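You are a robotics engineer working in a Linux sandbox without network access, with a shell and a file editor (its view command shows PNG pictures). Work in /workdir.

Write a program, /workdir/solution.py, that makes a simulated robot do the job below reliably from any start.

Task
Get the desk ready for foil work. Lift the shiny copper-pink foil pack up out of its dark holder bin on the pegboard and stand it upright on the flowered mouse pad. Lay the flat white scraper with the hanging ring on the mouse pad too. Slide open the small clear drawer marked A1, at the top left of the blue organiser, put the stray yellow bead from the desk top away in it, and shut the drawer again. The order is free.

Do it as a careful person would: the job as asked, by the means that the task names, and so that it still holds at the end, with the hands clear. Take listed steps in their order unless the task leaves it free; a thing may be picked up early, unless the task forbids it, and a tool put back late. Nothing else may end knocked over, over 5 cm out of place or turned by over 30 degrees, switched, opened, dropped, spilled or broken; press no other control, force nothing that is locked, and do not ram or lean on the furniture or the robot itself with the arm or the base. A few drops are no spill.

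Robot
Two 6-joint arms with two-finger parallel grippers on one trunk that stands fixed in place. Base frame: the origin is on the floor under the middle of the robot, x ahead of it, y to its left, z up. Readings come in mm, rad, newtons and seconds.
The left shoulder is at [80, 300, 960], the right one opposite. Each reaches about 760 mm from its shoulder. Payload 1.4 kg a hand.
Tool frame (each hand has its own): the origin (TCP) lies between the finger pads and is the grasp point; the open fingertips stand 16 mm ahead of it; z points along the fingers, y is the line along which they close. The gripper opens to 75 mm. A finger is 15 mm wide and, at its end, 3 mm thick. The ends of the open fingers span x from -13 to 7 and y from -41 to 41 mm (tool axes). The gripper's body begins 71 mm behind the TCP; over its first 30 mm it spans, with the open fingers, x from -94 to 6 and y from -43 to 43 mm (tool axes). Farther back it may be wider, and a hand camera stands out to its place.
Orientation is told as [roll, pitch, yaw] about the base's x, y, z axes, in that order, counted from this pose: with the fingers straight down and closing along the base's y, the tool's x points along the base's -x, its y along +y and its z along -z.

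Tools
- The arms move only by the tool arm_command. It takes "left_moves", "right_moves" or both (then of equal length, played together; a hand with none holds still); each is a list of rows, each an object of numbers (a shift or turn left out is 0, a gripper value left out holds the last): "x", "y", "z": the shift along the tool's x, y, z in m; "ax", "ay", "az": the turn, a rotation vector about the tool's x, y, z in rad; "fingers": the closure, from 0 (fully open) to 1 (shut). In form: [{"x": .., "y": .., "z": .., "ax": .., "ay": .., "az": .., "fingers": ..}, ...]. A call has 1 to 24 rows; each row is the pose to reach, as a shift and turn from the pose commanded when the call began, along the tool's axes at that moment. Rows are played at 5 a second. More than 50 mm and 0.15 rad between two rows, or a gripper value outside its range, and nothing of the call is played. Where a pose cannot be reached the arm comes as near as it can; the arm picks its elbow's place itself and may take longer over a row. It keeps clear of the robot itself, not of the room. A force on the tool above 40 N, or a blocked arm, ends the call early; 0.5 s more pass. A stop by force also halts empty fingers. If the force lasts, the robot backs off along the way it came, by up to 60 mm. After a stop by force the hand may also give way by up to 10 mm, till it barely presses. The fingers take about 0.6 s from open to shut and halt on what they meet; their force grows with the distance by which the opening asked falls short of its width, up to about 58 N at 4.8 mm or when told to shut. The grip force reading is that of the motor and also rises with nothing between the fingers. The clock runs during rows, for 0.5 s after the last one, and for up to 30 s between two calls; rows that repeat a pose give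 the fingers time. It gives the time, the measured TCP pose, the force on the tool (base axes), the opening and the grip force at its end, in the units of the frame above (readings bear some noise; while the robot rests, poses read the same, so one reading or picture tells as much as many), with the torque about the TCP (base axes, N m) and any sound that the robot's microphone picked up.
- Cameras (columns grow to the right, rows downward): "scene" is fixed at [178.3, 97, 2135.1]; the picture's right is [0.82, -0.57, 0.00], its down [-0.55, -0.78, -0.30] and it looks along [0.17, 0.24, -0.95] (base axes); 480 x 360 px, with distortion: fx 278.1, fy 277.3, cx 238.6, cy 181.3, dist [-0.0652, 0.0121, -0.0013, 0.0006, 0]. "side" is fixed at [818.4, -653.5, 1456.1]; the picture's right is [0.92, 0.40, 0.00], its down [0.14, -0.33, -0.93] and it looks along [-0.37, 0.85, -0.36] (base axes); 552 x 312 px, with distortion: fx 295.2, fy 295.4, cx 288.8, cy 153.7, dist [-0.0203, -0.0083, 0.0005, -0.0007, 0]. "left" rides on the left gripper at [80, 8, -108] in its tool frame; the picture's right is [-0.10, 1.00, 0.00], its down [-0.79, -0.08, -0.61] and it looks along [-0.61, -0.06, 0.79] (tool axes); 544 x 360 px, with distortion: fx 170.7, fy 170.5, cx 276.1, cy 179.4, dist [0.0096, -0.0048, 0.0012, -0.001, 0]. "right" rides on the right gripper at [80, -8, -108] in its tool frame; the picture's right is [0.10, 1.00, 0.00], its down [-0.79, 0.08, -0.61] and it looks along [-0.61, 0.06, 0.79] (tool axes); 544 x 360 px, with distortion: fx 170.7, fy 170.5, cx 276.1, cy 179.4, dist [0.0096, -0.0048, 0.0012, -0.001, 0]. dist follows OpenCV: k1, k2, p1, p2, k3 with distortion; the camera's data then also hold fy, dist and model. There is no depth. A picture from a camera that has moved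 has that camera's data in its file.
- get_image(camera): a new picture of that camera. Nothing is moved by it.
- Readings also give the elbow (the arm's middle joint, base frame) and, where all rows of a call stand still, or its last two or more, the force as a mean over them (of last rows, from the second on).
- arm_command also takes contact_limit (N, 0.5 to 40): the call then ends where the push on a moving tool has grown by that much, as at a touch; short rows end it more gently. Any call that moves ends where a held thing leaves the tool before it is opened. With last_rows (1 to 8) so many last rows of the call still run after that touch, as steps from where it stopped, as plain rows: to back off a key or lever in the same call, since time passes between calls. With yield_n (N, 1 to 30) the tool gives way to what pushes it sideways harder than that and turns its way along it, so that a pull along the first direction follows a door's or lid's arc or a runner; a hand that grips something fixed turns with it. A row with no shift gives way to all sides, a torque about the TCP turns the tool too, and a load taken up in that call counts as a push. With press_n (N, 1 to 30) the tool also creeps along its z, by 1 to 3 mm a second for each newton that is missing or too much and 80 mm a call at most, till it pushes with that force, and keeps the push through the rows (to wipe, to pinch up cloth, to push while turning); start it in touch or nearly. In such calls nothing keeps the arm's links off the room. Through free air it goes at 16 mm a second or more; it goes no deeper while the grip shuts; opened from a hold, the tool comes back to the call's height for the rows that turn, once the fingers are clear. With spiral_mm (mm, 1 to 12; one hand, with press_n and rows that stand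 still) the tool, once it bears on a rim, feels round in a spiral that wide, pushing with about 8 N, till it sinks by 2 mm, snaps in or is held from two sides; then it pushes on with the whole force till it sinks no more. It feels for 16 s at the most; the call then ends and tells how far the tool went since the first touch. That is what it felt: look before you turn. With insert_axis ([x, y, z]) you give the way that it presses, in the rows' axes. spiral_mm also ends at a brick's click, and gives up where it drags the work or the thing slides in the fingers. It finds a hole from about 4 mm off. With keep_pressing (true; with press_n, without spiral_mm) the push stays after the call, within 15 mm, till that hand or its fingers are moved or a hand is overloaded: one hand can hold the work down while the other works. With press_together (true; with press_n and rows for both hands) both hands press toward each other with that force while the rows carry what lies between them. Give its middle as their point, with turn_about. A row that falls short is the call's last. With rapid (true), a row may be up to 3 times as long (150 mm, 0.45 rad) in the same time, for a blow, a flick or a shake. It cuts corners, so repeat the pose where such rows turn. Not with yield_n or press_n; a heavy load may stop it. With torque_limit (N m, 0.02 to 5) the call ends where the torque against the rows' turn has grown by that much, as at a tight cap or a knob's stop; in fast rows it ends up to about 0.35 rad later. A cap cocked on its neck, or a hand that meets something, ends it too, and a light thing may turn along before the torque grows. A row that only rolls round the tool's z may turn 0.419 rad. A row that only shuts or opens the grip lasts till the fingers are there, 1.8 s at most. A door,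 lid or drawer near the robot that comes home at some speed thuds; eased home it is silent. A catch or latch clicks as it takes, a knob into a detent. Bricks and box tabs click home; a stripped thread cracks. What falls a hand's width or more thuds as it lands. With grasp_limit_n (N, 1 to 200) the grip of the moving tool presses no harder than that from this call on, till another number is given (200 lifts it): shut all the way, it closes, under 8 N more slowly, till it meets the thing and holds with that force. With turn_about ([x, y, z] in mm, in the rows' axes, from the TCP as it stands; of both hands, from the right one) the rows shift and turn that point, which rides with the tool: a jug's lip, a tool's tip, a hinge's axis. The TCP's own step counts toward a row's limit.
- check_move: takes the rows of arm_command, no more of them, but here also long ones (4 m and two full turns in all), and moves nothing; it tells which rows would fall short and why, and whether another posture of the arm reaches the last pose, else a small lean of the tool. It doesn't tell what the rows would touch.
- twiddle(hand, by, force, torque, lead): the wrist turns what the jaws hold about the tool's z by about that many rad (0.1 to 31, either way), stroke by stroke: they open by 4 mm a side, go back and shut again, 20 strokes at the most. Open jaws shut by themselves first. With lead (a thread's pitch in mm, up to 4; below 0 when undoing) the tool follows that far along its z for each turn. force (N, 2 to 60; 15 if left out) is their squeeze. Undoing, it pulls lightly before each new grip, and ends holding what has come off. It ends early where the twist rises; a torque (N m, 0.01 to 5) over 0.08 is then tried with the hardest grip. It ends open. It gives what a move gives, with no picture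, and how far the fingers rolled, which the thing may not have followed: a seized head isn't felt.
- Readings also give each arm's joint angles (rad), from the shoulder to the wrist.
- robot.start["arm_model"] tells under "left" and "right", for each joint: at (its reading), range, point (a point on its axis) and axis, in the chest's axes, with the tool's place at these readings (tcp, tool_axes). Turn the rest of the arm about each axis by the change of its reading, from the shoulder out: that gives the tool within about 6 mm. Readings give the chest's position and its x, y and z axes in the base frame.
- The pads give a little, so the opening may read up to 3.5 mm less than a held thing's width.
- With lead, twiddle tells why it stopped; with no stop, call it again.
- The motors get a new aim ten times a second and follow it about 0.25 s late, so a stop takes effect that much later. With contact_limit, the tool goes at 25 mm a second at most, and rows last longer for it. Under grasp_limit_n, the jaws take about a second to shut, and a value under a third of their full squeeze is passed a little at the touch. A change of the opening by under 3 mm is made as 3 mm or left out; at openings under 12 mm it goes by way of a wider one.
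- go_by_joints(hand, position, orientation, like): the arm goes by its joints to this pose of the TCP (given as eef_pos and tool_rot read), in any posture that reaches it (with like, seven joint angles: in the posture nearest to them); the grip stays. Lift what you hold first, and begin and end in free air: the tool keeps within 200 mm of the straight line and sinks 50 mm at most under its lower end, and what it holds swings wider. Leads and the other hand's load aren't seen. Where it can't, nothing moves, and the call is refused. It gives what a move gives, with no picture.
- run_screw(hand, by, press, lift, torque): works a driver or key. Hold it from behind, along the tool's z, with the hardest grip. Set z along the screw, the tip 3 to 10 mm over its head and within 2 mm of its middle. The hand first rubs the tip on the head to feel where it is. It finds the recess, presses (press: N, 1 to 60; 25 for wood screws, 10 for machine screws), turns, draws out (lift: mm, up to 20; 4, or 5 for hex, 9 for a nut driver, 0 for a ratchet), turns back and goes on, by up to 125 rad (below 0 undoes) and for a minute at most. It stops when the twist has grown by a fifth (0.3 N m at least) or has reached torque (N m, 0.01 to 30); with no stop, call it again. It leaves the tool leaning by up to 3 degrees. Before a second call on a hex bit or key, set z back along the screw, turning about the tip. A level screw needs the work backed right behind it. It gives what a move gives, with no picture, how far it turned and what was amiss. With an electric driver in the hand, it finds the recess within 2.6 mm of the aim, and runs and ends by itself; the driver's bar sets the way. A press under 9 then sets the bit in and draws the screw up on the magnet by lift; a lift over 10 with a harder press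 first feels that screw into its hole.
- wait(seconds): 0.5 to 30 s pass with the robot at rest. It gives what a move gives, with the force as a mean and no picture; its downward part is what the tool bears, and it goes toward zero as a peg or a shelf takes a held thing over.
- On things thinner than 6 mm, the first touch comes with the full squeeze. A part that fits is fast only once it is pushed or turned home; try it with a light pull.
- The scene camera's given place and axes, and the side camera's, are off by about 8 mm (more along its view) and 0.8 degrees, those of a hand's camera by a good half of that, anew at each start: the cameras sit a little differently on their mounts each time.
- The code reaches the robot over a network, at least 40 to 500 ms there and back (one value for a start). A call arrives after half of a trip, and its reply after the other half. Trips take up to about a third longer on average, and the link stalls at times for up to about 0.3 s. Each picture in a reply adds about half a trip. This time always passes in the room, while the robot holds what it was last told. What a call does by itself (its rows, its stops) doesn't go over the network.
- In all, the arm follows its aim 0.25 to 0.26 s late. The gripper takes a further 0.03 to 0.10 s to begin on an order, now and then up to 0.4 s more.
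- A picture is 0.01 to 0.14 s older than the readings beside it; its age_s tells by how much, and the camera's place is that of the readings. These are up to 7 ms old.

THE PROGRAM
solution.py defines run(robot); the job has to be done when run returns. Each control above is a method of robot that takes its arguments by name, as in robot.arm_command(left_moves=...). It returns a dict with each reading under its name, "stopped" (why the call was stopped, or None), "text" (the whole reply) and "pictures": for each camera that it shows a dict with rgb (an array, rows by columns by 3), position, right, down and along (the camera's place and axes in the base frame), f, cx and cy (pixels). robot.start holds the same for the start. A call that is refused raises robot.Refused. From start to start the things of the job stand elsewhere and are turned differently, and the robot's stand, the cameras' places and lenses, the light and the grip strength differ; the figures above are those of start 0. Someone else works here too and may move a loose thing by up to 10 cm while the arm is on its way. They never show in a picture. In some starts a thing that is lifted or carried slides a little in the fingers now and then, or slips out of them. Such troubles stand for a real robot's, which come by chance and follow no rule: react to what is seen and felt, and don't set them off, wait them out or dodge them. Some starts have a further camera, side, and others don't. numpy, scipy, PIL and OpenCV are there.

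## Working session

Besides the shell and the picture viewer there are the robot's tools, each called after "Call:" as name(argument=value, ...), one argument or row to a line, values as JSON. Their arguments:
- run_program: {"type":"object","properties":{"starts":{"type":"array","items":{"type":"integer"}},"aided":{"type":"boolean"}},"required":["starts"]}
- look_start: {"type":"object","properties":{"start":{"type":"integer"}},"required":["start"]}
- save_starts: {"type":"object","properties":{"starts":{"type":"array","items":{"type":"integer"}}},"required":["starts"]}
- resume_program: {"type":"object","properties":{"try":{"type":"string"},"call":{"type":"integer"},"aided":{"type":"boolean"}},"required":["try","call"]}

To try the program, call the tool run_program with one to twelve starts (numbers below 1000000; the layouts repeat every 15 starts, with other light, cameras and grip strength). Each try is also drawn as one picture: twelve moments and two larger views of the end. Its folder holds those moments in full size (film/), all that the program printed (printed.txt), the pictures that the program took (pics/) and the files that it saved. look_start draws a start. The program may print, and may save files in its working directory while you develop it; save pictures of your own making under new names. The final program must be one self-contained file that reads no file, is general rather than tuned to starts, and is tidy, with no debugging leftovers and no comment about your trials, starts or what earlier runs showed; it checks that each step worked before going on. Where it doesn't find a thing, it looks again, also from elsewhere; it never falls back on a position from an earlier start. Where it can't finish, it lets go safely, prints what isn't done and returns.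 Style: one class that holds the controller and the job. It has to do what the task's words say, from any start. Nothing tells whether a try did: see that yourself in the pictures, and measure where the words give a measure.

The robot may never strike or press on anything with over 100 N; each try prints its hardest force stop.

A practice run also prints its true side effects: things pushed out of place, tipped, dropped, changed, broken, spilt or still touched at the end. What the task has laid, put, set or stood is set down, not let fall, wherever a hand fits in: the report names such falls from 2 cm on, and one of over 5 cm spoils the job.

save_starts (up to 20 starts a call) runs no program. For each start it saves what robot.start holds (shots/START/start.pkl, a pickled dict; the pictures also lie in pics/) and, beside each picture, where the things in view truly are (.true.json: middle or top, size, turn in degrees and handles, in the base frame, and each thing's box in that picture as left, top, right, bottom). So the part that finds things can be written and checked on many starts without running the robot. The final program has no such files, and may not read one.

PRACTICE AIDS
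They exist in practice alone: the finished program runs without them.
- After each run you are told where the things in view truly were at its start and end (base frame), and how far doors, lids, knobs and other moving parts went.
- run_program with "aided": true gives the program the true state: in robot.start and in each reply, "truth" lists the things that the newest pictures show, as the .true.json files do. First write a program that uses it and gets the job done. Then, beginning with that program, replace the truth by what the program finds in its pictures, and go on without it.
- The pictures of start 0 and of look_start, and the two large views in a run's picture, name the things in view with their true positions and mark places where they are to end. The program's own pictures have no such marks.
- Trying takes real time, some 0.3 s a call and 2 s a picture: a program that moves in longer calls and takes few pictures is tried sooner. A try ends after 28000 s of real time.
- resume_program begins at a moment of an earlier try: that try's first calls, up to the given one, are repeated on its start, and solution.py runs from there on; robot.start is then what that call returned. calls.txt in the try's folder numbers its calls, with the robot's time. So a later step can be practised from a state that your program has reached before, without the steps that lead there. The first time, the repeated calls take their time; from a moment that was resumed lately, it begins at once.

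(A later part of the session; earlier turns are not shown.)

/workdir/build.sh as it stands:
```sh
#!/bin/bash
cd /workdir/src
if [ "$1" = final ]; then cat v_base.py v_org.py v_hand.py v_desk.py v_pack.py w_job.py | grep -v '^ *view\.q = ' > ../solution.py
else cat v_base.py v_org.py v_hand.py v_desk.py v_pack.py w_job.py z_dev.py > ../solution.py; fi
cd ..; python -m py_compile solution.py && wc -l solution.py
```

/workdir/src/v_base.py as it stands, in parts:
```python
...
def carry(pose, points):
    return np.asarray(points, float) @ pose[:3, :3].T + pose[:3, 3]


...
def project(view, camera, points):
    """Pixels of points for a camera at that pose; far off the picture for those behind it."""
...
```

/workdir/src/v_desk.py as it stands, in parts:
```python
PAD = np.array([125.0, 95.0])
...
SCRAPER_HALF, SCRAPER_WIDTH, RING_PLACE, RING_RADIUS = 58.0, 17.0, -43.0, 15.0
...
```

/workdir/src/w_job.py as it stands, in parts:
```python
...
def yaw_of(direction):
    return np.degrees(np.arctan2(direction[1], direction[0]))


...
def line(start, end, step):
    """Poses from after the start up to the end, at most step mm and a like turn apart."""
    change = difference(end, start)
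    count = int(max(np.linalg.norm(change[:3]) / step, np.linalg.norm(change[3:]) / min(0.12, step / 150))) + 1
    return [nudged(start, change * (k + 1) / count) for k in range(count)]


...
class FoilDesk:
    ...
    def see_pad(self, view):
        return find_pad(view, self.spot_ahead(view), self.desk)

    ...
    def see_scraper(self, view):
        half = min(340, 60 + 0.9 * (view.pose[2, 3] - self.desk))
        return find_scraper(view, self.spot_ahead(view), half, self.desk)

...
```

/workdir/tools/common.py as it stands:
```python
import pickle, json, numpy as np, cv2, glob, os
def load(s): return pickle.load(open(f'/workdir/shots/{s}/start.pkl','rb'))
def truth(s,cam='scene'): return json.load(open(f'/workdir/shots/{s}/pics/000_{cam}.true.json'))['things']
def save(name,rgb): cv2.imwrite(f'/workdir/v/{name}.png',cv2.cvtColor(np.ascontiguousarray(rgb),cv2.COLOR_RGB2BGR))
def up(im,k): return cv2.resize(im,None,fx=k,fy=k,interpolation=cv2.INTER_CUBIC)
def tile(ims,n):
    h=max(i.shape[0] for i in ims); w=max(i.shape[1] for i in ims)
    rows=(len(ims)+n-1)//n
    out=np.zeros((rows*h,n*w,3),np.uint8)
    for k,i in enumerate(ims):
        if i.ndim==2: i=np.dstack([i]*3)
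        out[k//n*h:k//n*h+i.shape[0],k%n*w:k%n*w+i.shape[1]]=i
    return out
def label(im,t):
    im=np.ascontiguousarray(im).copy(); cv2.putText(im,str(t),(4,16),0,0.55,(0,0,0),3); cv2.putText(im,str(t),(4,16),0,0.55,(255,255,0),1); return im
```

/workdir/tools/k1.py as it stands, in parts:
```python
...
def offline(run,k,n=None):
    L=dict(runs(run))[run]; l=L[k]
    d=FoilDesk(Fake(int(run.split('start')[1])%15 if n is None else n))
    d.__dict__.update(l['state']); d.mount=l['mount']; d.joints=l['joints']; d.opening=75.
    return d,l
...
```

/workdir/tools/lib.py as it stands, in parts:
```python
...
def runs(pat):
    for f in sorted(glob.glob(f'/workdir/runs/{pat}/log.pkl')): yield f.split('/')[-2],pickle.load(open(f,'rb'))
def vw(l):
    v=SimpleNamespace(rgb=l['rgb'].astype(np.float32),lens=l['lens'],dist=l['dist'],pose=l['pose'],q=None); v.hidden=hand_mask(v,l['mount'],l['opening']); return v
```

```bash
cd /workdir && ./build.sh && awk 'length>120' src/[vw]_*.py
```

```text
1639 solution.py
```

Call:
run_program(
  starts=[308,309,310,311,312,313,314,315],
)

```text
start 308: the program ran to its end; ended at 295 s after 247 calls; force stops 0; side effects: none; picture: runs/030_start308/film.png
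truly, at the start (base frame, mm): foil flake pack middle [320.0, 658.0, 1244.0], turned -45.0 degrees; mouse pad middle [460.0, -26.0, 736.0], turned 154.0 degrees; scraper middle [362.0, 220.0, 739.0], turned -45.0 degrees; bead organiser drawer middle [589.0, 283.0, 907.0], slid to 0.0 (shut 0.0, open 101.0); chunky bead middle [249.0, 71.0, 743.0], turned 7.0 degrees; spray glue can middle [615.0, -325.0, 870.0], turned -45.0 degrees; two-way radio volume knob middle [492.0, 443.0, 883.0], turned to 0.0 degrees (shut 0.0, open 120.0); two-way radio talk button middle [466.0, 474.0, 837.0], slid to -0.0 (shut 0.0, open 3.0); two-way radio volume knob middle [444.0, 499.0, 883.0], turned to 0.0 degrees (shut 0.0, open 120.0); two-way radio middle [484.0, 453.0, 872.0], turned -49.0 degrees; two-way radio volume knob middle [542.0, 386.0, 883.0], turned to 0.0 degrees (shut 0.0, open 120.0); two-way radio middle [533.0, 396.0, 872.0], turned -49.0 degrees; two-way radio middle [435.0, 509.0, 872.0], turned -49.0 degrees; two-way radio talk button middle [417.0, 530.0, 837.0], slid to -0.0 (shut 0.0, open 3.0); two-way radio volume knob middle [395.0, 556.0, 883.0], turned to 0.0 degrees (shut 0.0, open 120.0); radio charger middle [460.0, 481.0, 757.0], turned -49.0 degrees
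truly, at the end (base frame, mm): foil flake pack middle [383.0, -12.0, 803.0], turned -135.0 degrees; mouse pad middle [460.0, -26.0, 736.0], turned 154.0 degrees; scraper middle [483.0, 7.0, 742.0], turned -119.0 degrees; bead organiser drawer middle [590.0, 283.0, 907.0], slid to 0.0 (shut 0.0, open 101.0); chunky bead middle [587.0, 280.0, 907.0], turned 108.0 degrees; spray glue can middle [615.0, -325.0, 870.0], turned -45.0 degrees; hand cream tube middle [554.0, 260.0, 1000.0], turned -61.0 degrees; sealed snap tub middle [661.0, -400.0, 834.0], turned -48.0 degrees; bead tube middle [570.0, 280.0, 857.0], turned 30.0 degrees; two-way radio volume knob middle [542.0, 386.0, 883.0], turned to 0.0 degrees (shut 0.0, open 120.0); sealed snap tub middle [661.0, -400.0, 768.0], turned -43.0 degrees; bead tube middle [608.0, 213.0, 907.0], turned 28.0 degrees; bead organiser drawer middle [590.0, 283.0, 858.0], slid to 0.0 (shut 0.0, open 101.0); bead tube middle [571.0, 280.0, 808.0], turned 30.0 degrees; two-way radio volume knob middle [444.0, 499.0, 883.0], turned to 0.0 degrees (shut 0.0, open 120.0); two-way radio middle [533.0, 396.0, 872.0], turned -49.0 degrees
truly, parts that move: bead organiser drawer slides from 0 (shut) to 101 (open) mm: 0 at the start, 0 to 85.3 on the way, 0 at the end; two-way radio volume knob turns from 0 (shut) to 120 (open) degrees: 0 at the start, 0 to 0 on the way, 0 at the end; two-way radio talk button slides from 0 (shut) to 3 (open) mm: -0 at the start, -0 to -0 on the way, -0 at the end; two-way radio volume knob turns from 0 (shut) to 120 (open) degrees: 0 at the start, 0 to 0 on the way, 0 at the end; two-way radio volume knob turns from 0 (shut) to 120 (open) degrees: 0 at the start, 0 to 0 on the way, 0 at the end; two-way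 radio volume knob turns from 0 (shut) to 120 (open) degrees: 0 at the start, 0 to 0 on the way, 0 at the end; two-way radio volume knob turns from 0 (shut) to 120 (open) degrees: 0 at the start, 0 to 0 on the way, 0 at the end; pliers moving handle turns from 0 (shut) to 35 (open) degrees: -0 at the start, -0 to -0 on the way, -0 at the end
The desk is ready.

start 309: the program ran to its end; ended at 333 s after 242 calls; force stops 0; side effects: none; picture: runs/030_start309/film.png
truly, at the start (base frame, mm): foil flake pack middle [356.0, 623.0, 1244.0], turned -45.0 degrees; mouse pad middle [450.0, -132.0, 736.0], turned -141.0 degrees; scraper middle [397.0, 185.0, 739.0], turned -45.0 degrees; bead organiser drawer middle [625.0, 248.0, 907.0], slid to 0.0 (shut 0.0, open 101.0); chunky bead middle [294.0, 13.0, 743.0], turned -180.0 degrees; two-way radio talk button middle [501.0, 439.0, 837.0], slid to -0.0 (shut 0.0, open 3.0); two-way radio middle [519.0, 418.0, 872.0], turned -49.0 degrees; two-way radio volume knob middle [479.0, 464.0, 883.0], turned to 0.0 degrees (shut 0.0, open 120.0); two-way radio middle [568.0, 361.0, 872.0], turned -49.0 degrees; two-way radio middle [471.0, 473.0, 872.0], turned -49.0 degrees; two-way radio talk button middle [452.0, 495.0, 837.0], slid to -0.0 (shut 0.0, open 3.0); radio charger middle [495.0, 445.0, 757.0], turned -49.0 degrees; two-way radio volume knob middle [430.0, 520.0, 883.0], turned to 0.0 degrees (shut 0.0, open 120.0); bead organiser drawer middle [625.0, 248.0, 858.0], slid to 0.0 (shut 0.0, open 101.0); hand cream tube middle [589.0, 225.0, 1000.0], turned -61.0 degrees; two-way radio middle [421.0, 530.0, 872.0], turned -49.0 degrees
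truly, at the end (base frame, mm): foil flake pack middle [431.0, -152.0, 803.0], turned -141.0 degrees; mouse pad middle [450.0, -132.0, 736.0], turned -141.0 degrees; scraper middle [512.0, -93.0, 742.0], turned -141.0 degrees; bead organiser drawer middle [625.0, 248.0, 907.0], slid to 0.0 (shut 0.0, open 101.0); chunky bead middle [621.0, 245.0, 907.0], turned -116.0 degrees; spray glue can middle [651.0, -361.0, 870.0], turned -45.0 degrees; hand cream tube middle [589.0, 225.0, 1000.0], turned -61.0 degrees; two-way radio volume knob middle [479.0, 464.0, 883.0], turned to 0.0 degrees (shut 0.0, open 120.0); two-way radio middle [519.0, 418.0, 872.0], turned -49.0 degrees; sealed snap tub middle [697.0, -435.0, 834.0], turned -48.0 degrees; two-way radio volume knob middle [430.0, 520.0, 883.0], turned to 0.0 degrees (shut 0.0, open 120.0); vinyl plotter go button middle [276.0, 552.0, 882.0], slid to -0.0 (shut 0.0, open 3.0); two-way radio middle [471.0, 473.0, 872.0], turned -49.0 degrees; two-way radio middle [568.0, 361.0, 872.0], turned -49.0 degrees; sealed snap tub middle [697.0, -435.0, 768.0], turned -43.0 degrees; bead organiser drawer middle [625.0, 248.0, 858.0], slid to 0.0 (shut 0.0, open 101.0)
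truly, parts that move: bead organiser drawer slides from 0 (shut) to 101 (open) mm: 0 at the start, 0 to 86.8 on the way, 0 at the end; two-way radio talk button slides from 0 (shut) to 3 (open) mm: -0 at the start, -0 to -0 on the way, -0 at the end; two-way radio volume knob turns from 0 (shut) to 120 (open) degrees: 0 at the start, 0 to 0 on the way, 0 at the end; two-way radio volume knob turns from 0 (shut) to 120 (open) degrees: 0 at the start, 0 to 0 on the way, 0 at the end; two-way radio volume knob turns from 0 (shut) to 120 (open) degrees: 0 at the start, 0 to 0 on the way, 0 at the end; two-way radio volume knob turns from 0 (shut) to 120 (open) degrees: 0 at the start, 0 to 0 on the way, 0 at the end; two-way radio volume knob turns from 0 (shut) to 120 (open) degrees: 0 at the start, 0 to 0 on the way, 0 at the end; vinyl plotter go button slides from 0 (shut) to 3 (open) mm: -0 at the start, -0 to -0 on the way, -0 at the end
The desk is ready.

start 310: the program ran to its end; ended at 282 s after 255 calls; force stops 0; side effects: none; picture: runs/030_start310/film.png
truly, at the start (base frame, mm): foil flake pack middle [426.0, 623.0, 1244.0], turned -45.0 degrees; mouse pad middle [543.0, -76.0, 736.0], turned -114.0 degrees; scraper middle [468.0, 185.0, 739.0], turned -45.0 degrees; bead organiser drawer middle [696.0, 248.0, 907.0], slid to 0.0 (shut 0.0, open 101.0); chunky bead middle [361.0, 12.0, 743.0], turned 127.0 degrees; bead organiser top row first drawer top [697.0, 248.0, 897.0], turned -61.0 degrees; two-way radio volume knob middle [550.0, 464.0, 883.0], turned to 0.0 degrees (shut 0.0, open 120.0); two-way radio middle [590.0, 418.0, 872.0], turned -49.0 degrees; two-way radio middle [541.0, 473.0, 872.0], turned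 -49.0 degrees; two-way radio talk button middle [523.0, 495.0, 837.0], slid to -0.0 (shut 0.0, open 3.0); two-way radio volume knob middle [501.0, 520.0, 883.0], turned to 0.0 degrees (shut 0.0, open 120.0); two-way radio middle [639.0, 361.0, 872.0], turned -49.0 degrees; two-way radio middle [492.0, 530.0, 872.0], turned -49.0 degrees; radio charger middle [566.0, 445.0, 757.0], turned -49.0 degrees; two-way radio talk button middle [474.0, 551.0, 837.0], slid to -0.0 (shut 0.0, open 3.0); hand cream tube middle [660.0, 225.0, 1000.0], turned -61.0 degrees
truly, at the end (base frame, mm): foil flake pack middle [560.0, -114.0, 803.0], turned -130.0 degrees; mouse pad middle [543.0, -77.0, 736.0], turned -114.0 degrees; scraper middle [579.0, -17.0, 742.0], turned -114.0 degrees; bead organiser drawer middle [696.0, 248.0, 907.0], slid to 0.0 (shut 0.0, open 101.0); chunky bead middle [693.0, 247.0, 907.0], turned -148.0 degrees; bead organiser top row first drawer top [697.0, 248.0, 897.0], turned -61.0 degrees; spray glue can middle [721.0, -361.0, 870.0], turned -45.0 degrees; hand cream tube middle [660.0, 225.0, 1000.0], turned -61.0 degrees; two-way radio middle [541.0, 473.0, 872.0], turned -49.0 degrees; two-way radio middle [590.0, 418.0, 872.0], turned -49.0 degrees; two-way radio middle [492.0, 530.0, 872.0], turned -49.0 degrees; bead tube middle [676.0, 245.0, 857.0], turned 30.0 degrees; two-way radio middle [639.0, 361.0, 872.0], turned -49.0 degrees; sealed snap tub middle [767.0, -435.0, 834.0], turned -48.0 degrees; radio charger middle [566.0, 445.0, 757.0], turned -49.0 degrees; bead tube middle [677.0, 244.0, 808.0], turned 30.0 degrees
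truly, parts that move: bead organiser drawer slides from 0 (shut) to 101 (open) mm: 0 at the start, 0 to 85.7 on the way, 0 at the end; two-way radio volume knob turns from 0 (shut) to 120 (open) degrees: 0 at the start, 0 to 0 on the way, 0 at the end; two-way radio talk button slides from 0 (shut) to 3 (open) mm: -0 at the start, -0 to -0 on the way, -0 at the end; two-way radio volume knob turns from 0 (shut) to 120 (open) degrees: 0 at the start, 0 to 0 on the way, 0 at the end; vinyl plotter go button slides from 0 (shut) to 3 (open) mm: -0 at the start, -0 to -0 on the way, -0 at the end; two-way radio volume knob turns from 0 (shut) to 120 (open) degrees: 0 at the start, 0 to 0 on the way, 0 at the end; vinyl plotter load button slides from 0 (shut) to 3 (open) mm: -0 at the start, -0 to -0 on the way, -0 at the end; two-way radio volume knob turns from 0 (shut) to 120 (open) degrees: 0 at the start, 0 to 0 on the way, 0 at the end
The desk is ready.

start 311: the program ran to its end; ended at 316 s after 247 calls; force stops 0; side effects: none; picture: runs/030_start311/film.png
truly, at the start (base frame, mm): foil flake pack middle [356.0, 623.0, 1244.0], turned -45.0 degrees; mouse pad middle [494.0, -151.0, 736.0], turned 65.0 degrees; scraper middle [397.0, 185.0, 739.0], turned -45.0 degrees; bead organiser drawer middle [625.0, 248.0, 907.0], slid to 0.0 (shut 0.0, open 101.0); chunky bead middle [301.0, -45.0, 743.0], turned -176.0 degrees; two-way radio talk button middle [501.0, 439.0, 837.0], slid to -0.0 (shut 0.0, open 3.0); two-way radio middle [519.0, 418.0, 872.0], turned -49.0 degrees; two-way radio volume knob middle [479.0, 464.0, 883.0], turned to 0.0 degrees (shut 0.0, open 120.0); two-way radio middle [568.0, 361.0, 872.0],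 turned -49.0 degrees; two-way radio middle [471.0, 473.0, 872.0], turned -49.0 degrees; two-way radio talk button middle [452.0, 495.0, 837.0], slid to -0.0 (shut 0.0, open 3.0); radio charger middle [495.0, 445.0, 757.0], turned -49.0 degrees; two-way radio volume knob middle [430.0, 520.0, 883.0], turned to 0.0 degrees (shut 0.0, open 120.0); bead organiser drawer middle [625.0, 248.0, 858.0], slid to 0.0 (shut 0.0, open 101.0); hand cream tube middle [589.0, 225.0, 1000.0], turned -61.0 degrees; two-way radio middle [421.0, 530.0, 872.0], turned -49.0 degrees
truly, at the end (base frame, mm): foil flake pack middle [466.0, -169.0, 803.0], turned -140.0 degrees; mouse pad middle [494.0, -151.0, 736.0], turned 65.0 degrees; scraper middle [526.0, -91.0, 742.0], turned -116.0 degrees; bead organiser drawer middle [625.0, 248.0, 907.0], slid to 0.0 (shut 0.0, open 101.0); spray glue can middle [651.0, -361.0, 870.0], turned -45.0 degrees; hand cream tube middle [589.0, 225.0, 1000.0], turned -61.0 degrees; two-way radio middle [519.0, 418.0, 872.0], turned -49.0 degrees; two-way radio middle [471.0, 473.0, 872.0], turned -49.0 degrees; sealed snap tub middle [697.0, -435.0, 834.0], turned -48.0 degrees; two-way radio middle [568.0, 361.0, 872.0], turned -49.0 degrees; bead organiser drawer middle [625.0, 248.0, 858.0], slid to 0.0 (shut 0.0, open 101.0); sealed snap tub middle [697.0, -435.0, 768.0], turned -43.0 degrees; two-way radio middle [421.0, 530.0, 872.0], turned -49.0 degrees; radio charger middle [495.0, 445.0, 757.0], turned -49.0 degrees; bead organiser drawer middle [625.0, 248.0, 809.0], slid to 0.0 (shut 0.0, open 101.0); bead organiser drawer middle [662.0, 181.0, 907.0], slid to 0.0 (shut 0.0, open 101.0)
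truly, parts that move: bead organiser drawer slides from 0 (shut) to 101 (open) mm: 0 at the start, 0 to 86.7 on the way, 0 at the end; two-way radio talk button slides from 0 (shut) to 3 (open) mm: -0 at the start, -0 to -0 on the way, -0 at the end; two-way radio volume knob turns from 0 (shut) to 120 (open) degrees: 0 at the start, 0 to 0 on the way, 0 at the end; two-way radio volume knob turns from 0 (shut) to 120 (open) degrees: 0 at the start, 0 to 0 on the way, 0 at the end; two-way radio volume knob turns from 0 (shut) to 120 (open) degrees: 0 at the start, 0 to 0 on the way, 0 at the end; two-way radio volume knob turns from 0 (shut) to 120 (open) degrees: 0 at the start, 0 to 0 on the way, 0 at the end; two-way radio volume knob turns from 0 (shut) to 120 (open) degrees: 0 at the start, 0 to 0 on the way, 0 at the end
The desk is ready.

start 312: the program ran to its end; ended at 281 s after 247 calls; force stops 0; side effects: none; picture: runs/030_start312/film.png
truly, at the start (base frame, mm): foil flake pack middle [462.0, 658.0, 1244.0], turned -45.0 degrees; mouse pad middle [523.0, 26.0, 736.0], turned -123.0 degrees; scraper middle [503.0, 220.0, 739.0], turned -45.0 degrees; bead organiser drawer middle [731.0, 283.0, 907.0], slid to 0.0 (shut 0.0, open 101.0); chunky bead middle [371.0, 91.0, 743.0], turned -154.0 degrees; bead organiser top row first drawer top [732.0, 284.0, 897.0], turned -61.0 degrees; two-way radio volume knob middle [585.0, 499.0, 883.0], turned to 0.0 degrees (shut 0.0, open 120.0); two-way radio middle [625.0, 453.0, 872.0], turned -49.0 degrees; two-way radio middle [577.0, 509.0, 872.0], turned -49.0 degrees; two-way radio talk button middle [558.0, 530.0, 837.0], slid to -0.0 (shut 0.0, open 3.0); vinyl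 plotter go button middle [382.0, 587.0, 882.0], slid to -0.0 (shut 0.0, open 3.0); two-way radio volume knob middle [536.0, 556.0, 883.0], turned to 0.0 degrees (shut 0.0, open 120.0); two-way radio middle [675.0, 396.0, 872.0], turned -49.0 degrees; radio charger middle [601.0, 481.0, 757.0], turned -49.0 degrees; two-way radio middle [528.0, 565.0, 872.0], turned -49.0 degrees; vinyl plotter load button middle [403.0, 608.0, 882.0], slid to -0.0 (shut 0.0, open 3.0)
truly, at the end (base frame, mm): foil flake pack middle [558.0, 30.0, 803.0], turned -118.0 degrees; mouse pad middle [522.0, 24.0, 736.0], turned -123.0 degrees; scraper middle [488.0, -41.0, 742.0], turned -122.0 degrees; bead organiser drawer middle [731.0, 283.0, 907.0], slid to 0.0 (shut 0.0, open 101.0); chunky bead middle [716.0, 277.0, 907.0], turned -89.0 degrees; bead organiser top row first drawer top [732.0, 284.0, 897.0], turned -61.0 degrees; spray glue can middle [757.0, -325.0, 870.0], turned -45.0 degrees; vinyl plotter go button middle [382.0, 587.0, 882.0], slid to -0.0 (shut 0.0, open 3.0); vinyl plotter load button middle [403.0, 608.0, 882.0], slid to -0.0 (shut 0.0, open 3.0); hand cream tube middle [695.0, 260.0, 1000.0], turned -61.0 degrees; two-way radio volume knob middle [585.0, 499.0, 883.0], turned to 0.0 degrees (shut 0.0, open 120.0); two-way radio volume knob middle [536.0, 556.0, 883.0], turned to 0.0 degrees (shut 0.0, open 120.0); sealed snap tub middle [803.0, -400.0, 834.0], turned -48.0 degrees; two-way radio middle [577.0, 509.0, 872.0], turned -49.0 degrees; two-way radio middle [625.0, 453.0, 872.0], turned -49.0 degrees; vinyl plotter power button middle [424.0, 629.0, 882.0], slid to -0.0 (shut 0.0, open 3.0)
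truly, parts that move: bead organiser drawer slides from 0 (shut) to 101 (open) mm: 0 at the start, 0 to 86.1 on the way, 0 at the end; two-way radio volume knob turns from 0 (shut) to 120 (open) degrees: 0 at the start, 0 to 0 on the way, 0 at the end; two-way radio talk button slides from 0 (shut) to 3 (open) mm: -0 at the start, -0 to -0 on the way, -0 at the end; vinyl plotter go button slides from 0 (shut) to 3 (open) mm: -0 at the start, -0 to -0 on the way, -0 at the end; two-way radio volume knob turns from 0 (shut) to 120 (open) degrees: 0 at the start, 0 to 0 on the way, 0 at the end; vinyl plotter load button slides from 0 (shut) to 3 (open) mm: -0 at the start, -0 to -0 on the way, -0 at the end; two-way radio volume knob turns from 0 (shut) to 120 (open) degrees: 0 at the start, 0 to 0 on the way, 0 at the end; two-way radio volume knob turns from 0 (shut) to 120 (open) degrees: 0 at the start, 0 to 0 on the way, 0 at the end
The desk is ready.

start 313: the program ran to its end; ended at 302 s after 257 calls; force stops 0; side effects: none; picture: runs/030_start313/film.png
truly, at the start (base frame, mm): foil flake pack middle [414.0, 617.0, 1244.0], turned 129.0 degrees; mouse pad middle [551.0, -73.0, 736.0], turned 105.0 degrees; scraper middle [468.0, 185.0, 739.0], turned -45.0 degrees; bead organiser drawer middle [696.0, 248.0, 907.0], slid to 0.0 (shut 0.0, open 101.0); chunky bead middle [343.0, -4.0, 743.0], turned 21.0 degrees; bead organiser top row first drawer top [697.0, 248.0, 897.0], turned -61.0 degrees; two-way radio volume knob middle [550.0, 464.0, 883.0], turned to 0.0 degrees (shut 0.0, open 120.0); two-way radio volume knob middle [598.0, 408.0, 883.0], turned to 0.0 degrees (shut 0.0, open 120.0); two-way radio middle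 [590.0, 418.0, 872.0], turned -49.0 degrees; two-way radio middle [541.0, 473.0, 872.0], turned -49.0 degrees; two-way radio talk button middle [523.0, 495.0, 837.0], slid to -0.0 (shut 0.0, open 3.0); two-way radio volume knob middle [501.0, 520.0, 883.0], turned to 0.0 degrees (shut 0.0, open 120.0); two-way radio volume knob middle [648.0, 351.0, 883.0], turned to 0.0 degrees (shut 0.0, open 120.0); two-way radio middle [639.0, 361.0, 872.0], turned -49.0 degrees; vinyl plotter go button middle [346.0, 552.0, 882.0], slid to -0.0 (shut 0.0, open 3.0); two-way radio middle [492.0, 530.0, 872.0], turned -49.0 degrees
truly, at the end (base frame, mm): foil flake pack middle [570.0, -17.0, 803.0], turned 97.0 degrees; mouse pad middle [551.0, -73.0, 736.0], turned 105.0 degrees; scraper middle [506.0, -88.0, 742.0], turned -164.0 degrees; bead organiser drawer middle [696.0, 248.0, 907.0], slid to 0.0 (shut 0.0, open 101.0); chunky bead middle [689.0, 241.0, 907.0], turned 90.0 degrees; bead organiser top row first drawer top [697.0, 248.0, 897.0], turned -61.0 degrees; spray glue can middle [721.0, -361.0, 870.0], turned -45.0 degrees; vinyl plotter go button middle [346.0, 552.0, 882.0], slid to -0.0 (shut 0.0, open 3.0); two-way radio volume knob middle [550.0, 464.0, 883.0], turned to 0.0 degrees (shut 0.0, open 120.0); two-way radio volume knob middle [598.0, 408.0, 883.0], turned to 0.0 degrees (shut 0.0, open 120.0); hand cream tube middle [660.0, 225.0, 1000.0], turned -61.0 degrees; two-way radio volume knob middle [501.0, 520.0, 883.0], turned to 0.0 degrees (shut 0.0, open 120.0); vinyl plotter load button middle [368.0, 573.0, 882.0], slid to -0.0 (shut 0.0, open 3.0); two-way radio volume knob middle [648.0, 351.0, 883.0], turned to 0.0 degrees (shut 0.0,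 open 120.0); two-way radio middle [541.0, 473.0, 872.0], turned -49.0 degrees; two-way radio middle [590.0, 418.0, 872.0], turned -49.0 degrees
truly, parts that move: bead organiser drawer slides from 0 (shut) to 101 (open) mm: 0 at the start, 0 to 86.7 on the way, 0 at the end; two-way radio volume knob turns from 0 (shut) to 120 (open) degrees: 0 at the start, 0 to 0 on the way, 0 at the end; two-way radio volume knob turns from 0 (shut) to 120 (open) degrees: 0 at the start, 0 to 0 on the way, 0 at the end; two-way radio talk button slides from 0 (shut) to 3 (open) mm: -0 at the start, -0 to -0 on the way, -0 at the end; two-way radio volume knob turns from 0 (shut) to 120 (open) degrees: 0 at the start, 0 to 0 on the way, 0 at the end; two-way radio volume knob turns from 0 (shut) to 120 (open) degrees: 0 at the start, 0 to 0 on the way, 0 at the end; vinyl plotter go button slides from 0 (shut) to 3 (open) mm: -0 at the start, -0 to -0 on the way, -0 at the end; vinyl plotter load button slides from 0 (shut) to 3 (open) mm: -0 at the start, -0 to -0 on the way, -0 at the end
The desk is ready.

start 314: the program ran to its end; ended at 303 s after 258 calls; force stops 0; side effects: none; picture: runs/030_start314/film.png
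truly, at the start (base frame, mm): foil flake pack middle [426.0, 694.0, 1244.0], turned -45.0 degrees; mouse pad middle [559.0, -34.0, 736.0], turned -12.0 degrees; scraper middle [468.0, 256.0, 739.0], turned -45.0 degrees; bead organiser drawer middle [696.0, 318.0, 907.0], slid to 0.0 (shut 0.0, open 101.0); chunky bead middle [280.0, 52.0, 743.0], turned 150.0 degrees; two-way radio volume knob middle [598.0, 478.0, 883.0], turned to 0.0 degrees (shut 0.0, open 120.0); two-way radio talk button middle [572.0, 509.0, 837.0], slid to -0.0 (shut 0.0, open 3.0); two-way radio middle [590.0, 488.0, 872.0], turned -49.0 degrees; two-way radio volume knob middle [550.0, 534.0, 883.0], turned to 0.0 degrees (shut 0.0, open 120.0); hand cream tube middle [660.0, 295.0, 1000.0], turned -61.0 degrees; two-way radio middle [639.0, 432.0, 872.0], turned -49.0 degrees; two-way radio middle [541.0, 544.0, 872.0], turned -49.0 degrees; two-way radio talk button middle [523.0, 565.0, 837.0], slid to -0.0 (shut 0.0, open 3.0); bead organiser drawer middle [696.0, 318.0, 858.0], slid to 0.0 (shut 0.0, open 101.0); radio charger middle [566.0, 516.0, 757.0], turned -49.0 degrees; bead organiser drawer middle [696.0, 318.0, 809.0], slid to 0.0 (shut 0.0, open 101.0)
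truly, at the end (base frame, mm): foil flake pack middle [507.0, -76.0, 803.0], turned -170.0 degrees; mouse pad middle [559.0, -35.0, 736.0], turned -12.0 degrees; scraper middle [563.0, 8.0, 742.0], turned -101.0 degrees; bead organiser drawer middle [696.0, 318.0, 907.0], slid to 0.0 (shut 0.0, open 101.0); spray glue can middle [721.0, -290.0, 870.0], turned -45.0 degrees; hand cream tube middle [660.0, 295.0, 1000.0], turned -61.0 degrees; sealed snap tub middle [767.0, -364.0, 834.0], turned -48.0 degrees; sealed snap tub middle [767.0, -364.0, 768.0], turned -43.0 degrees; bead tube middle [676.0, 315.0, 857.0], turned 30.0 degrees; two-way radio middle [590.0, 488.0, 872.0], turned -49.0 degrees; bead tube middle [677.0, 315.0, 808.0], turned 30.0 degrees; two-way radio middle [541.0, 544.0, 872.0], turned -49.0 degrees; bead organiser drawer middle [696.0, 318.0, 858.0], slid to 0.0 (shut 0.0, open 101.0); two-way radio middle [639.0, 432.0, 872.0], turned -49.0 degrees; bead tube middle [713.0, 249.0, 857.0], turned 30.0 degrees; hand gel bottle middle [728.0, 168.0, 1003.0], turned -45.0 degrees
truly, parts that move: bead organiser drawer slides from 0 (shut) to 101 (open) mm: 0 at the start, 0 to 86.7 on the way, 0 at the end; two-way radio volume knob turns from 0 (shut) to 120 (open) degrees: 0 at the start, 0 to 0 on the way, 0 at the end; two-way radio talk button slides from 0 (shut) to 3 (open) mm: -0 at the start, -0 to -0 on the way, -0 at the end; two-way radio volume knob turns from 0 (shut) to 120 (open) degrees: 0 at the start, 0 to 0 on the way, 0 at the end; two-way radio volume knob turns from 0 (shut) to 120 (open) degrees: 0 at the start, 0 to 0 on the way, 0 at the end; vinyl plotter go button slides from 0 (shut) to 3 (open) mm: -0 at the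 start, -0 to -0 on the way, -0 at the end; two-way radio volume knob turns from 0 (shut) to 120 (open) degrees: 0 at the start, 0 to 0 on the way, 0 at the end; two-way radio volume knob turns from 0 (shut) to 120 (open) degrees: 0 at the start, 0 to 0 on the way, 0 at the end
lay_scraper: the scraper doesn't lie on the mouse pad
The desk is ready.

start 315: the program ran to its end; ended at 265 s after 249 calls; force stops 0; side effects: none; picture: runs/030_start315/film.png
truly, at the start (base frame, mm): foil flake pack middle [391.0, 658.0, 1244.0], turned -45.0 degrees; mouse pad middle [480.0, -21.0, 736.0], turned -152.0 degrees; scraper middle [432.0, 220.0, 739.0], turned -45.0 degrees; bead organiser drawer middle [660.0, 283.0, 907.0], slid to 0.0 (shut 0.0, open 101.0); chunky bead middle [354.0, 99.0, 743.0], turned -147.0 degrees; bead organiser top row first drawer top [661.0, 284.0, 897.0], turned -61.0 degrees; two-way radio volume knob middle [563.0, 443.0, 883.0], turned to 0.0 degrees (shut 0.0, open 120.0); two-way radio talk button middle [536.0, 474.0, 837.0], slid to -0.0 (shut 0.0, open 3.0); two-way radio middle [555.0, 453.0, 872.0], turned -49.0 degrees; two-way radio volume knob middle [515.0, 499.0, 883.0], turned to 0.0 degrees (shut 0.0, open 120.0); two-way radio middle [604.0, 396.0, 872.0], turned -49.0 degrees; two-way radio middle [506.0, 509.0, 872.0], turned -49.0 degrees; two-way radio talk button middle [488.0, 530.0, 837.0], slid to -0.0 (shut 0.0, open 3.0); hand cream tube middle [624.0, 260.0, 1000.0], turned -61.0 degrees; radio charger middle [530.0, 481.0, 757.0], turned -49.0 degrees; bead organiser drawer middle [660.0, 283.0, 858.0], slid to 0.0 (shut 0.0, open 101.0)
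truly, at the end (base frame, mm): foil flake pack middle [506.0, -8.0, 803.0], turned -126.0 degrees; mouse pad middle [480.0, -21.0, 736.0], turned -152.0 degrees; scraper middle [416.0, -55.0, 742.0], turned -152.0 degrees; bead organiser drawer middle [660.0, 283.0, 907.0], slid to 0.0 (shut 0.0, open 101.0); chunky bead middle [650.0, 277.0, 907.0], turned -87.0 degrees; bead organiser top row first drawer top [662.0, 284.0, 897.0], turned -61.0 degrees; spray glue can middle [686.0, -325.0, 870.0], turned -45.0 degrees; hand cream tube middle [624.0, 260.0, 1000.0], turned -61.0 degrees; sealed snap tub middle [732.0, -400.0, 834.0], turned -48.0 degrees; two-way radio middle [555.0, 453.0, 872.0], turned -49.0 degrees; two-way radio middle [604.0, 396.0, 872.0], turned -49.0 degrees; sealed snap tub middle [732.0, -400.0, 768.0], turned -43.0 degrees; two-way radio middle [506.0, 509.0, 872.0], turned -49.0 degrees; bead organiser drawer middle [660.0, 283.0, 858.0], slid to 0.0 (shut 0.0, open 101.0); bead tube middle [678.0, 213.0, 857.0], turned 30.0 degrees; bead organiser drawer middle [660.0, 283.0, 809.0], slid to 0.0 (shut 0.0, open 101.0)
truly, parts that move: bead organiser drawer slides from 0 (shut) to 101 (open) mm: 0 at the start, 0 to 86.8 on the way, 0 at the end; two-way radio volume knob turns from 0 (shut) to 120 (open) degrees: 0 at the start, 0 to 0 on the way, 0 at the end; two-way radio talk button slides from 0 (shut) to 3 (open) mm: -0 at the start, -0 to -0 on the way, -0 at the end; two-way radio volume knob turns from 0 (shut) to 120 (open) degrees: 0 at the start, 0 to 0 on the way, 0 at the end; two-way radio volume knob turns from 0 (shut) to 120 (open) degrees: 0 at the start, 0 to 0 on the way, 0 at the end; two-way radio volume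 knob turns from 0 (shut) to 120 (open) degrees: 0 at the start, 0 to 0 on the way, 0 at the end; two-way radio volume knob turns from 0 (shut) to 120 (open) degrees: 0 at the start, 0 to 0 on the way, 0 at the end
The desk is ready.
```

```bash
cd /workdir && grep -n "^PAD\|PAD_THICK.*=" src/v_desk.py | head; grep -n "TROUBLE" -B8 -A10 runs/030_start314/trace.txt | cut -c1-220; cd tools; python - <<'E'
from lib import *
ims=[]
for run in ('030_start311','030_start314'):
    L=dict(runs(run))[run]
    ks=[k for k,l in enumerate(L) if 'inspect_drawer' in l['tag']]
    print(run,[(k,L[k]['tag'][:45]) for k in ks])
    for k in (ks[-3],ks[-1]): ims.append(label(up(L[k]['rgb'][40:280,120:440],1.8)[::-1,::-1].copy(),f'{run} {k}'))
save('a',tile(ims,2))
E
```

```text
3:PAD = np.array([125.0, 95.0])
4:PAD_THICKNESS = 3.0
105-#181 t204 set_down:1220<lay_scraper:1384 FEEL -0.0 err [ 1.6 -0.2  0.1] lead [ -0.5   2.8 -13.3] F [-4.1, 1.9, 3.4] gap/lead 42.0/-5 44.2/6 35.8/6 26.9/5 20.1/3 18.9/5 17.0/6 10.2/2 9.0/4 6.2/4 4.3/5 1.3/6 0.4/8 0.4/
106-#182 t205 ease_off:962<set_down:1222 at [572.6  10.5 746.5] [-11.  25.] lag [ 0.6 -2.8  3.6] F [2.1, -2.0, 1.2] w 19.1 20.7  
107-#183 t206 release:975<set_down:1223 at [573.   12.8 746.6] [-11.  25.] lag [ 1.  -0.5  3.7] F [2.0, -1.3, 1.1] w 45.2 0.0  
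108-#184 t208 lay_scraper:1385 at [572.5  13.8 797.9] [-11.  25.] lag [-0.4  1.  -3.6] F [5.2, -2.8, -0.4] w 45.2 0.1  
109-#186 t210 search:1109<search_desk:1117 at [489.9  17.6 887.1] [-33.  24.] lag [-2.9  2.6 -7.6] F [-5.9, 4.8, -3.4] w 45.2 0.0  
110-#187 LOOK 27 search:1110<search_desk:1117
111-#189 t212 search:1109<search_desk:1117 at [498.6  51.9 890.6] [-29.  24.] lag [-2.  -1.3 -4.1] F [5.0, -3.2, 1.5] w 45.2 0.1  
112-#190 LOOK 28 search:1110<search_desk:1117
113:TROUBLE lay_scraper RuntimeError("the scraper doesn't lie on the mouse pad") 
114-#191 t215 retreat:980 at [498.2  51.4 890.6] [-30.  24.] lag [-2.4 -1.8 -4. ] F [0.5, -0.1, 0.1] w 59.0 0.0  
115-#192 t216 retreat:982 at [479.3  61.7 925.9] [-30.  23.] lag [ -0.8   0.3 -10. ] F [4.8, -2.3, -1.2] w 59.0 0.0  
116-#194 t218 search:1109<search_desk:1117 at [518.4 -29.4 887.2] [-36.  24.] lag [-0.8  3.2 -7.3] F [2.9, -3.3, 0.5] w 59.0 0.0  
117-#195 LOOK 29 search:1110<search_desk:1117
118-#197 t222 search:1109<search_desk:1117 at [301.3 234.7 961.2] [-15.  20.] lag [-0.5 -0.2 -3.5] F [-2.7, -1.4, -2.1] w 59.0 0.0  
119-#198 LOOK 30 search:1110<search_desk:1117
120-#200 t226 search:1109<search_desk:1117 at [500.3  51.8 899.6] [-29.  25.] lag [0.2 0.7 4.7] F [-5.2, 3.2, -1.4] w 59.0 0.0  
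121-#201 LOOK 31 search:1110<search_desk:1117
122-#202 t228 stand_pack:1490 at [501.1  50.7 899.1] [-29.  25.] lag [ 1.  -0.4  4.2] F [-2.3, 2.4, -0.5] w 75.1 0.1  
123-#204 t230 search:1109<search_desk:1117 at [492.9  18.6 900.4] [-33.  26.] lag [1.3 0.6 5.4] F [-9.9, 6.7, -2.5] w 75.1 0.1  
030_start311 [(9, 'inspect_drawer:1257<inspect_drawer:1612'), (12, 'inspect_drawer:1257<inspect_drawer:1612'), (16, 'inspect_drawer:1257<inspect_drawer:1612'), (17, 'inspect_drawer:1257<inspect_drawer:1612'), (18, 'inspect_drawer:1257<inspect_drawer:1612'), (21, 'inspect_drawer:1257<inspect_drawer:1612')]
030_start314 [(9, 'inspect_drawer:1257<inspect_drawer:1612'), (12, 'inspect_drawer:1257<inspect_drawer:1612'), (16, 'inspect_drawer:1257<inspect_drawer:1612'), (17, 'inspect_drawer:1257<inspect_drawer:1612'), (18, 'inspect_drawer:1257<inspect_drawer:1612'), (21, 'inspect_drawer:1257<inspect_drawer:1612')]
```

View /workdir/v/a.png

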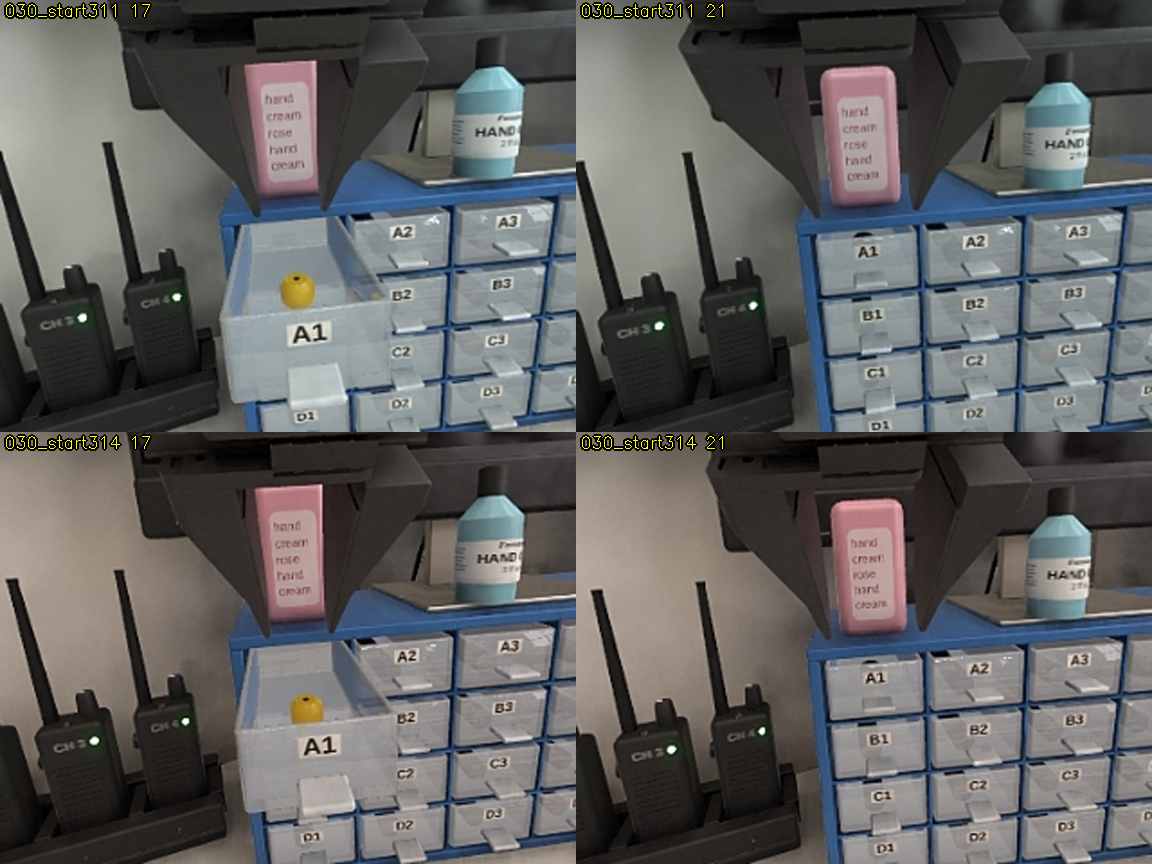

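```bash
cd /workdir/tools; sed -n '/^def find_scraper/,$p' ../src/v_desk.py; python - <<'E'
from k1 import *
ims=[]
for k in (27,28,29,30,31):
    d,l=offline('030_start314',k); v=vw(l); s=d.see_scraper(v); q=v.q; p=d.see_pad(v)
    print(k,'scraper',None if s is None else (s[:3,3],round(yaw_of(s[:3,0]))),q,'pad',None if p is None else (p[:3,3],round(yaw_of(p[:3,0]))))
    im=up(l['rgb'],1.1).copy()
    if s is not None:
        px=project(v,v.pose,carry(s,[(-SCRAPER_HALF,0,0),(SCRAPER_HALF,0,0)]))*1.1; cv2.line(im,tuple(px[0].astype(int)),tuple(px[1].astype(int)),(0,255,0))
    if k in (28,31): ims.append(label(im[::-1,::-1].copy(),str(k)))
save('a',tile(ims,2))
E
```

```text
def find_scraper(view, centre, half, level):
    """The scraper's pose (x from the ring to the blade's end), if it lies on that level."""
    rgb, seen, places = plan_view(view, balanced(view), centre, half, 1.0, level + 5)
    light = np.log(rgb.min(2) + 20)
    image = np.clip(band_pass(light, seen), -0.25, 0.25)
    smooth = cv2.GaussianBlur(light, (0, 0), 1.5)
    rim = [np.roll(smooth, (round(12 * np.sin(a)), round(12 * np.cos(a))), (0, 1)) for a in np.arange(8) * np.pi / 4]
    ring = (np.sort(rim, 0)[1] - cv2.GaussianBlur(light, (0, 0), 3)) * seen
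    peaks = np.argwhere((ring == cv2.dilate(ring, np.ones((15, 15)))) & (ring > 0.02))
    peaks = peaks[np.argsort(-ring[tuple(peaks.T)])[:25]]
    spots, pattern = scraper_pattern()
    on_bar = spots[:, 0] > RING_RADIUS + 3

    def placed(x):
        return x[:2] + spots @ np.array([[np.cos(x[2]), np.sin(x[2])], [-np.sin(x[2]), np.cos(x[2])]])

    def likeness(x):
        values = sample(image, placed(x))
        ring_part, bar_part = (values[k] @ pattern[k] / (np.linalg.norm(values[k]) * np.linalg.norm(pattern[k]) + 0.3)
                               for k in (~on_bar, on_bar))
        return min(ring_part, bar_part) * 0.4 + 0.2 * ring_part + 0.4 * bar_part

    starts = [max((np.array([c, r, a]) for a in np.arange(0, 2 * np.pi, 0.07)), key=likeness) for r, c in peaks]
    best, found = 0.5, None
    for start in sorted(starts, key=likeness)[-3:]:
        fit = polish(lambda x: -likeness(x), start, (2, 2, 0.04))
        body = placed(fit.x)[on_bar & (np.abs(spots[:, 1]) < 5) & (pattern > 0)]
        colour = np.array([np.median(sample(rgb[..., k], body)) for k in range(3)])
        if -fit.fun > best and colour.min() > max(70, 0.85 * colour.max()):
            best, found = -fit.fun, fit.x
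    view.q = round(best, 2)
    if found is None:
        return None
    middle = places[0, 0] + [found[0], found[1], -1] - RING_PLACE * heading(found[2])
    return level_frame(middle, found[2])
27 scraper None 0.5 pad (array([592.2, -85.4, 727.8]), 80)
28 scraper (array([578.4,   6.9, 728.8]), -12) 0.76 pad (array([572.9, -33.2, 727.8]), 168)
29 scraper (array([548.7,  26.2, 728.8]), 168) 0.54 pad None
30 scraper None 0.5 pad (array([566.9, -31.2, 727.8]), 169)
31 scraper (array([576.5,   4.5, 728.8]), -12) 0.77 pad (array([568. , -33.9, 727.8]), 168)
```

View /workdir/v/a.png

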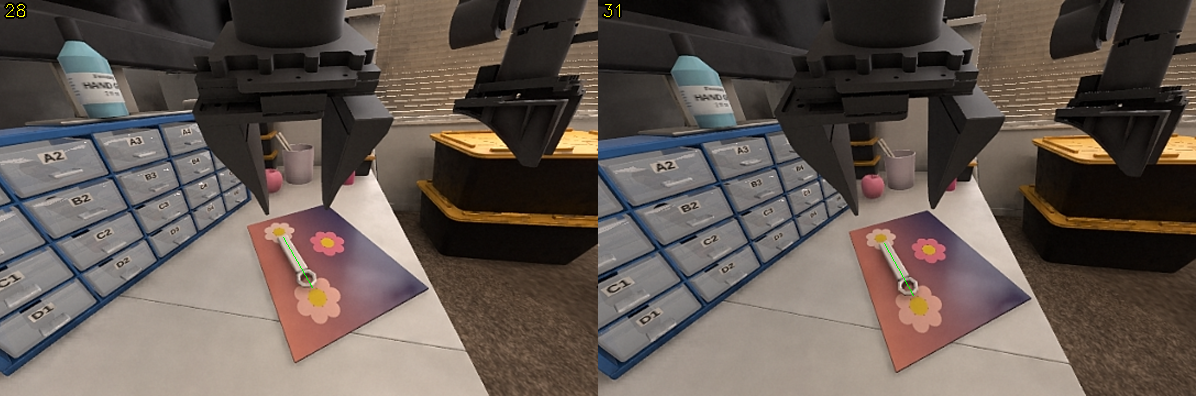

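```bash
cd /workdir/tools; sed -n '1,/^def find_bead/p' ../src/v_desk.py | sed -n 1,110p; python - <<'E'
from k1 import *
ims=[]
for k in (27,29):
    d,l=offline('030_start314',k); v=vw(l); p=d.see_pad(v); print(v.q)
    im=up(l['rgb'],1.1).copy(); im[up(v.hidden.astype(np.uint8),1.1)>0,2]=160
    if p is not None:
        px=project(v,v.pose,carry(p,np.array([(1,1,0),(1,-1,0),(-1,-1,0),(-1,1,0)])*np.r_[PAD,0]))*1.1; cv2.polylines(im,[px.astype(np.int32)],True,(0,255,0))
    ims.append(label(im[::-1,::-1].copy(),str(k)))
save('a',tile(ims,2))
E
```

```text
PAD = np.array([125.0, 95.0])
PAD_THICKNESS = 3.0
BEAD_RADIUS, BEAD_HEIGHT = 10.5, 17.0
SCRAPER_HALF, SCRAPER_WIDTH, RING_PLACE, RING_RADIUS = 58.0, 17.0, -43.0, 15.0


def hand_mask(view, mount, opening):
    """True where the hand's own body or fingers fill the picture."""
    finger = np.vstack([FINGER, [(7, 66, -64), (-40, 68, -71), (-50, 38.6, -40)]]) - [0, (75 - opening) / 2, 0]
    body = np.array([(x, y, z) for x in (6, -94) for y in (-48, 48) for z in (-66, -100)], float)
    mask = np.zeros(view.rgb.shape[:2], np.uint8)
    for part in (finger, finger * [1, -1, 1], np.vstack([body, body * [1, 1, 0] - [0, 0, 125]])):
        pixels = project(view, mount, part)
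        cv2.fillConvexPoly(mask, cv2.convexHull(pixels[pixels[:, 0] > -500].round().astype(np.int32)), 1)
    return cv2.dilate(mask, np.ones((7, 7))) > 0


def balanced(view):
    """The picture with its colour cast taken out, judged by its light, greyish parts."""
    pixels = view.rgb[::4, ::4].reshape(-1, 3)
    top = pixels.max(1)
    grey = pixels[(np.ptp(pixels, axis=1) < 0.2 * top) & (top > 90) & (top < 245)]
    cast = np.median(grey / grey.mean(1, keepdims=True), 0) if len(grey) > 200 else np.ones(3)
    return (view.rgb / cast).astype(np.float32)


def plan_view(view, image, centre, half, step, height):
    """The image redrawn as seen from above on a level plane, what of it was in sight, and the places."""
    ticks = np.arange(-half, half + step / 2, step)
    x, y = np.meshgrid(centre[0] + ticks, centre[1] + ticks)
    places = np.dstack([x, y, np.full_like(x, height)])
    pixels = project(view, view.pose, places).astype(np.float32)
    sight = places - view.pose[:3, 3]
    seen = in_picture(view, pixels) & (-sight[..., 2] > 0.18 * np.linalg.norm(sight, axis=2))
    seen &= cv2.remap(view.hidden.astype(np.uint8), pixels, None, cv2.INTER_NEAREST) == 0
    return cv2.remap(image, pixels, None, cv2.INTER_LINEAR), seen, places


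def find_pad(view, centre, desk):
    """The mouse pad's pose (x along its length), if enough of its outline is in sight."""
    step = 4.0
    rgb, seen, places = plan_view(view, balanced(view), centre, 440, step, desk + PAD_THICKNESS)
    red, green, blue = np.moveaxis(rgb, 2, 0)
    tint = (np.maximum(red, blue) - green) / (green + 30)
    coloured = (tint > 0.075) & (red > 0.8 * green) & (rgb.max(2) > 35) & seen
    bare = (np.ptp(rgb, axis=2) < 0.06 * (green + 30)) & (green > 60) & seen
    inside, outside = coloured - 1.5 * bare, 1.0 * bare - coloured
    grid = np.dstack(np.meshgrid(*[np.arange(-45, 46) * step] * 2))

    def score(angle):
        beyond = np.max(np.abs(grid @ turn(angle * UP)[:2, :2]) - PAD, 2)
        within = np.clip(0.5 - beyond / step, 0, 1) * np.where(beyond > -16, 1, 0.3)
        border = np.clip(0.5 + beyond / step, 0, 1) * (beyond < 16)
        total = cv2.filter2D(inside, -1, within, borderType=cv2.BORDER_CONSTANT)
        total += cv2.filter2D(outside, -1, border, borderType=cv2.BORDER_CONSTANT)
        return total.max(), np.unravel_index(total.argmax(), total.shape), angle

    rough = max(map(score, np.arange(0, np.pi, np.pi / 36)), key=lambda s: s[0])[2]
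    _, spot, angle = max(map(score, rough + np.linspace(-0.06, 0.06, 9)), key=lambda s: s[0])
    pose = level_frame(places[spot], angle)
    ticks = np.linspace(-0.9, 0.9, 14)
    shares = []
    for axis, sign in np.ndindex(2, 2):
        side = np.zeros((len(ticks), 3))
        side[:, 1 - axis] = ticks * PAD[1 - axis]
        agree = np.ones(len(ticks), bool)
        for shift, kind in ((-9, coloured), (9, seen & ~coloured)):
            side[:, axis] = (2 * sign - 1) * (PAD[axis] + shift)
            agree &= sample(kind.astype(np.float32), (carry(pose, side) - places[0, 0])[:, :2] / step) > 0.5
        shares.append(agree.mean())
    shares = np.reshape(shares, (2, 2))
    enough = shares.max(1).min() > 0.4 and np.sum(shares > 0.25) >= 3 and shares.mean() > 0.45
    view.q = shares.ravel().round(2).tolist()
    return pose if enough else None


def yellow_blobs(view):
    """Of each yellow patch its direction, its radii as angles, whether a finger cuts it, and how even its shade is."""
    rgb = cv2.GaussianBlur(balanced(view), (0, 0), 0.6)
    red, green, blue = np.moveaxis(rgb, 2, 0)
    yellow = (green - blue > 0.36 * green + 6) & (green > 0.68 * red) & (green < 1.03 * red)
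    blobs = []
    for outline in outlines(yellow, 14):
        hull = cv2.convexHull(outline)
        mask = cv2.fillConvexPoly(np.zeros(yellow.shape, np.uint8), hull, 1) > 0
        pixels = np.argwhere(mask)[:, ::-1]
        if not in_picture(view, pixels, 1).all():
            continue
        way = rays(view, view.pose, pixels)
        weight = (way @ view.pose[:3, 2]) ** 3
        middle = unit(weight @ way)
        spread = np.sqrt(np.linalg.eigvalsh(np.cov((way - middle).T, aweights=weight))[1:])
        shades = red[mask]
        blobs.append(SimpleNamespace(
            way=middle, radii=2 * spread, cut=view.hidden[mask].any(),
            even=np.percentile(shades, 10) / np.percentile(shades, 90)))
    return blobs


def find_bead(view, level):
[0.57, 1.0, 0.0, 0.93]
[0.0, 0.0, 0.93, 0.0]
```

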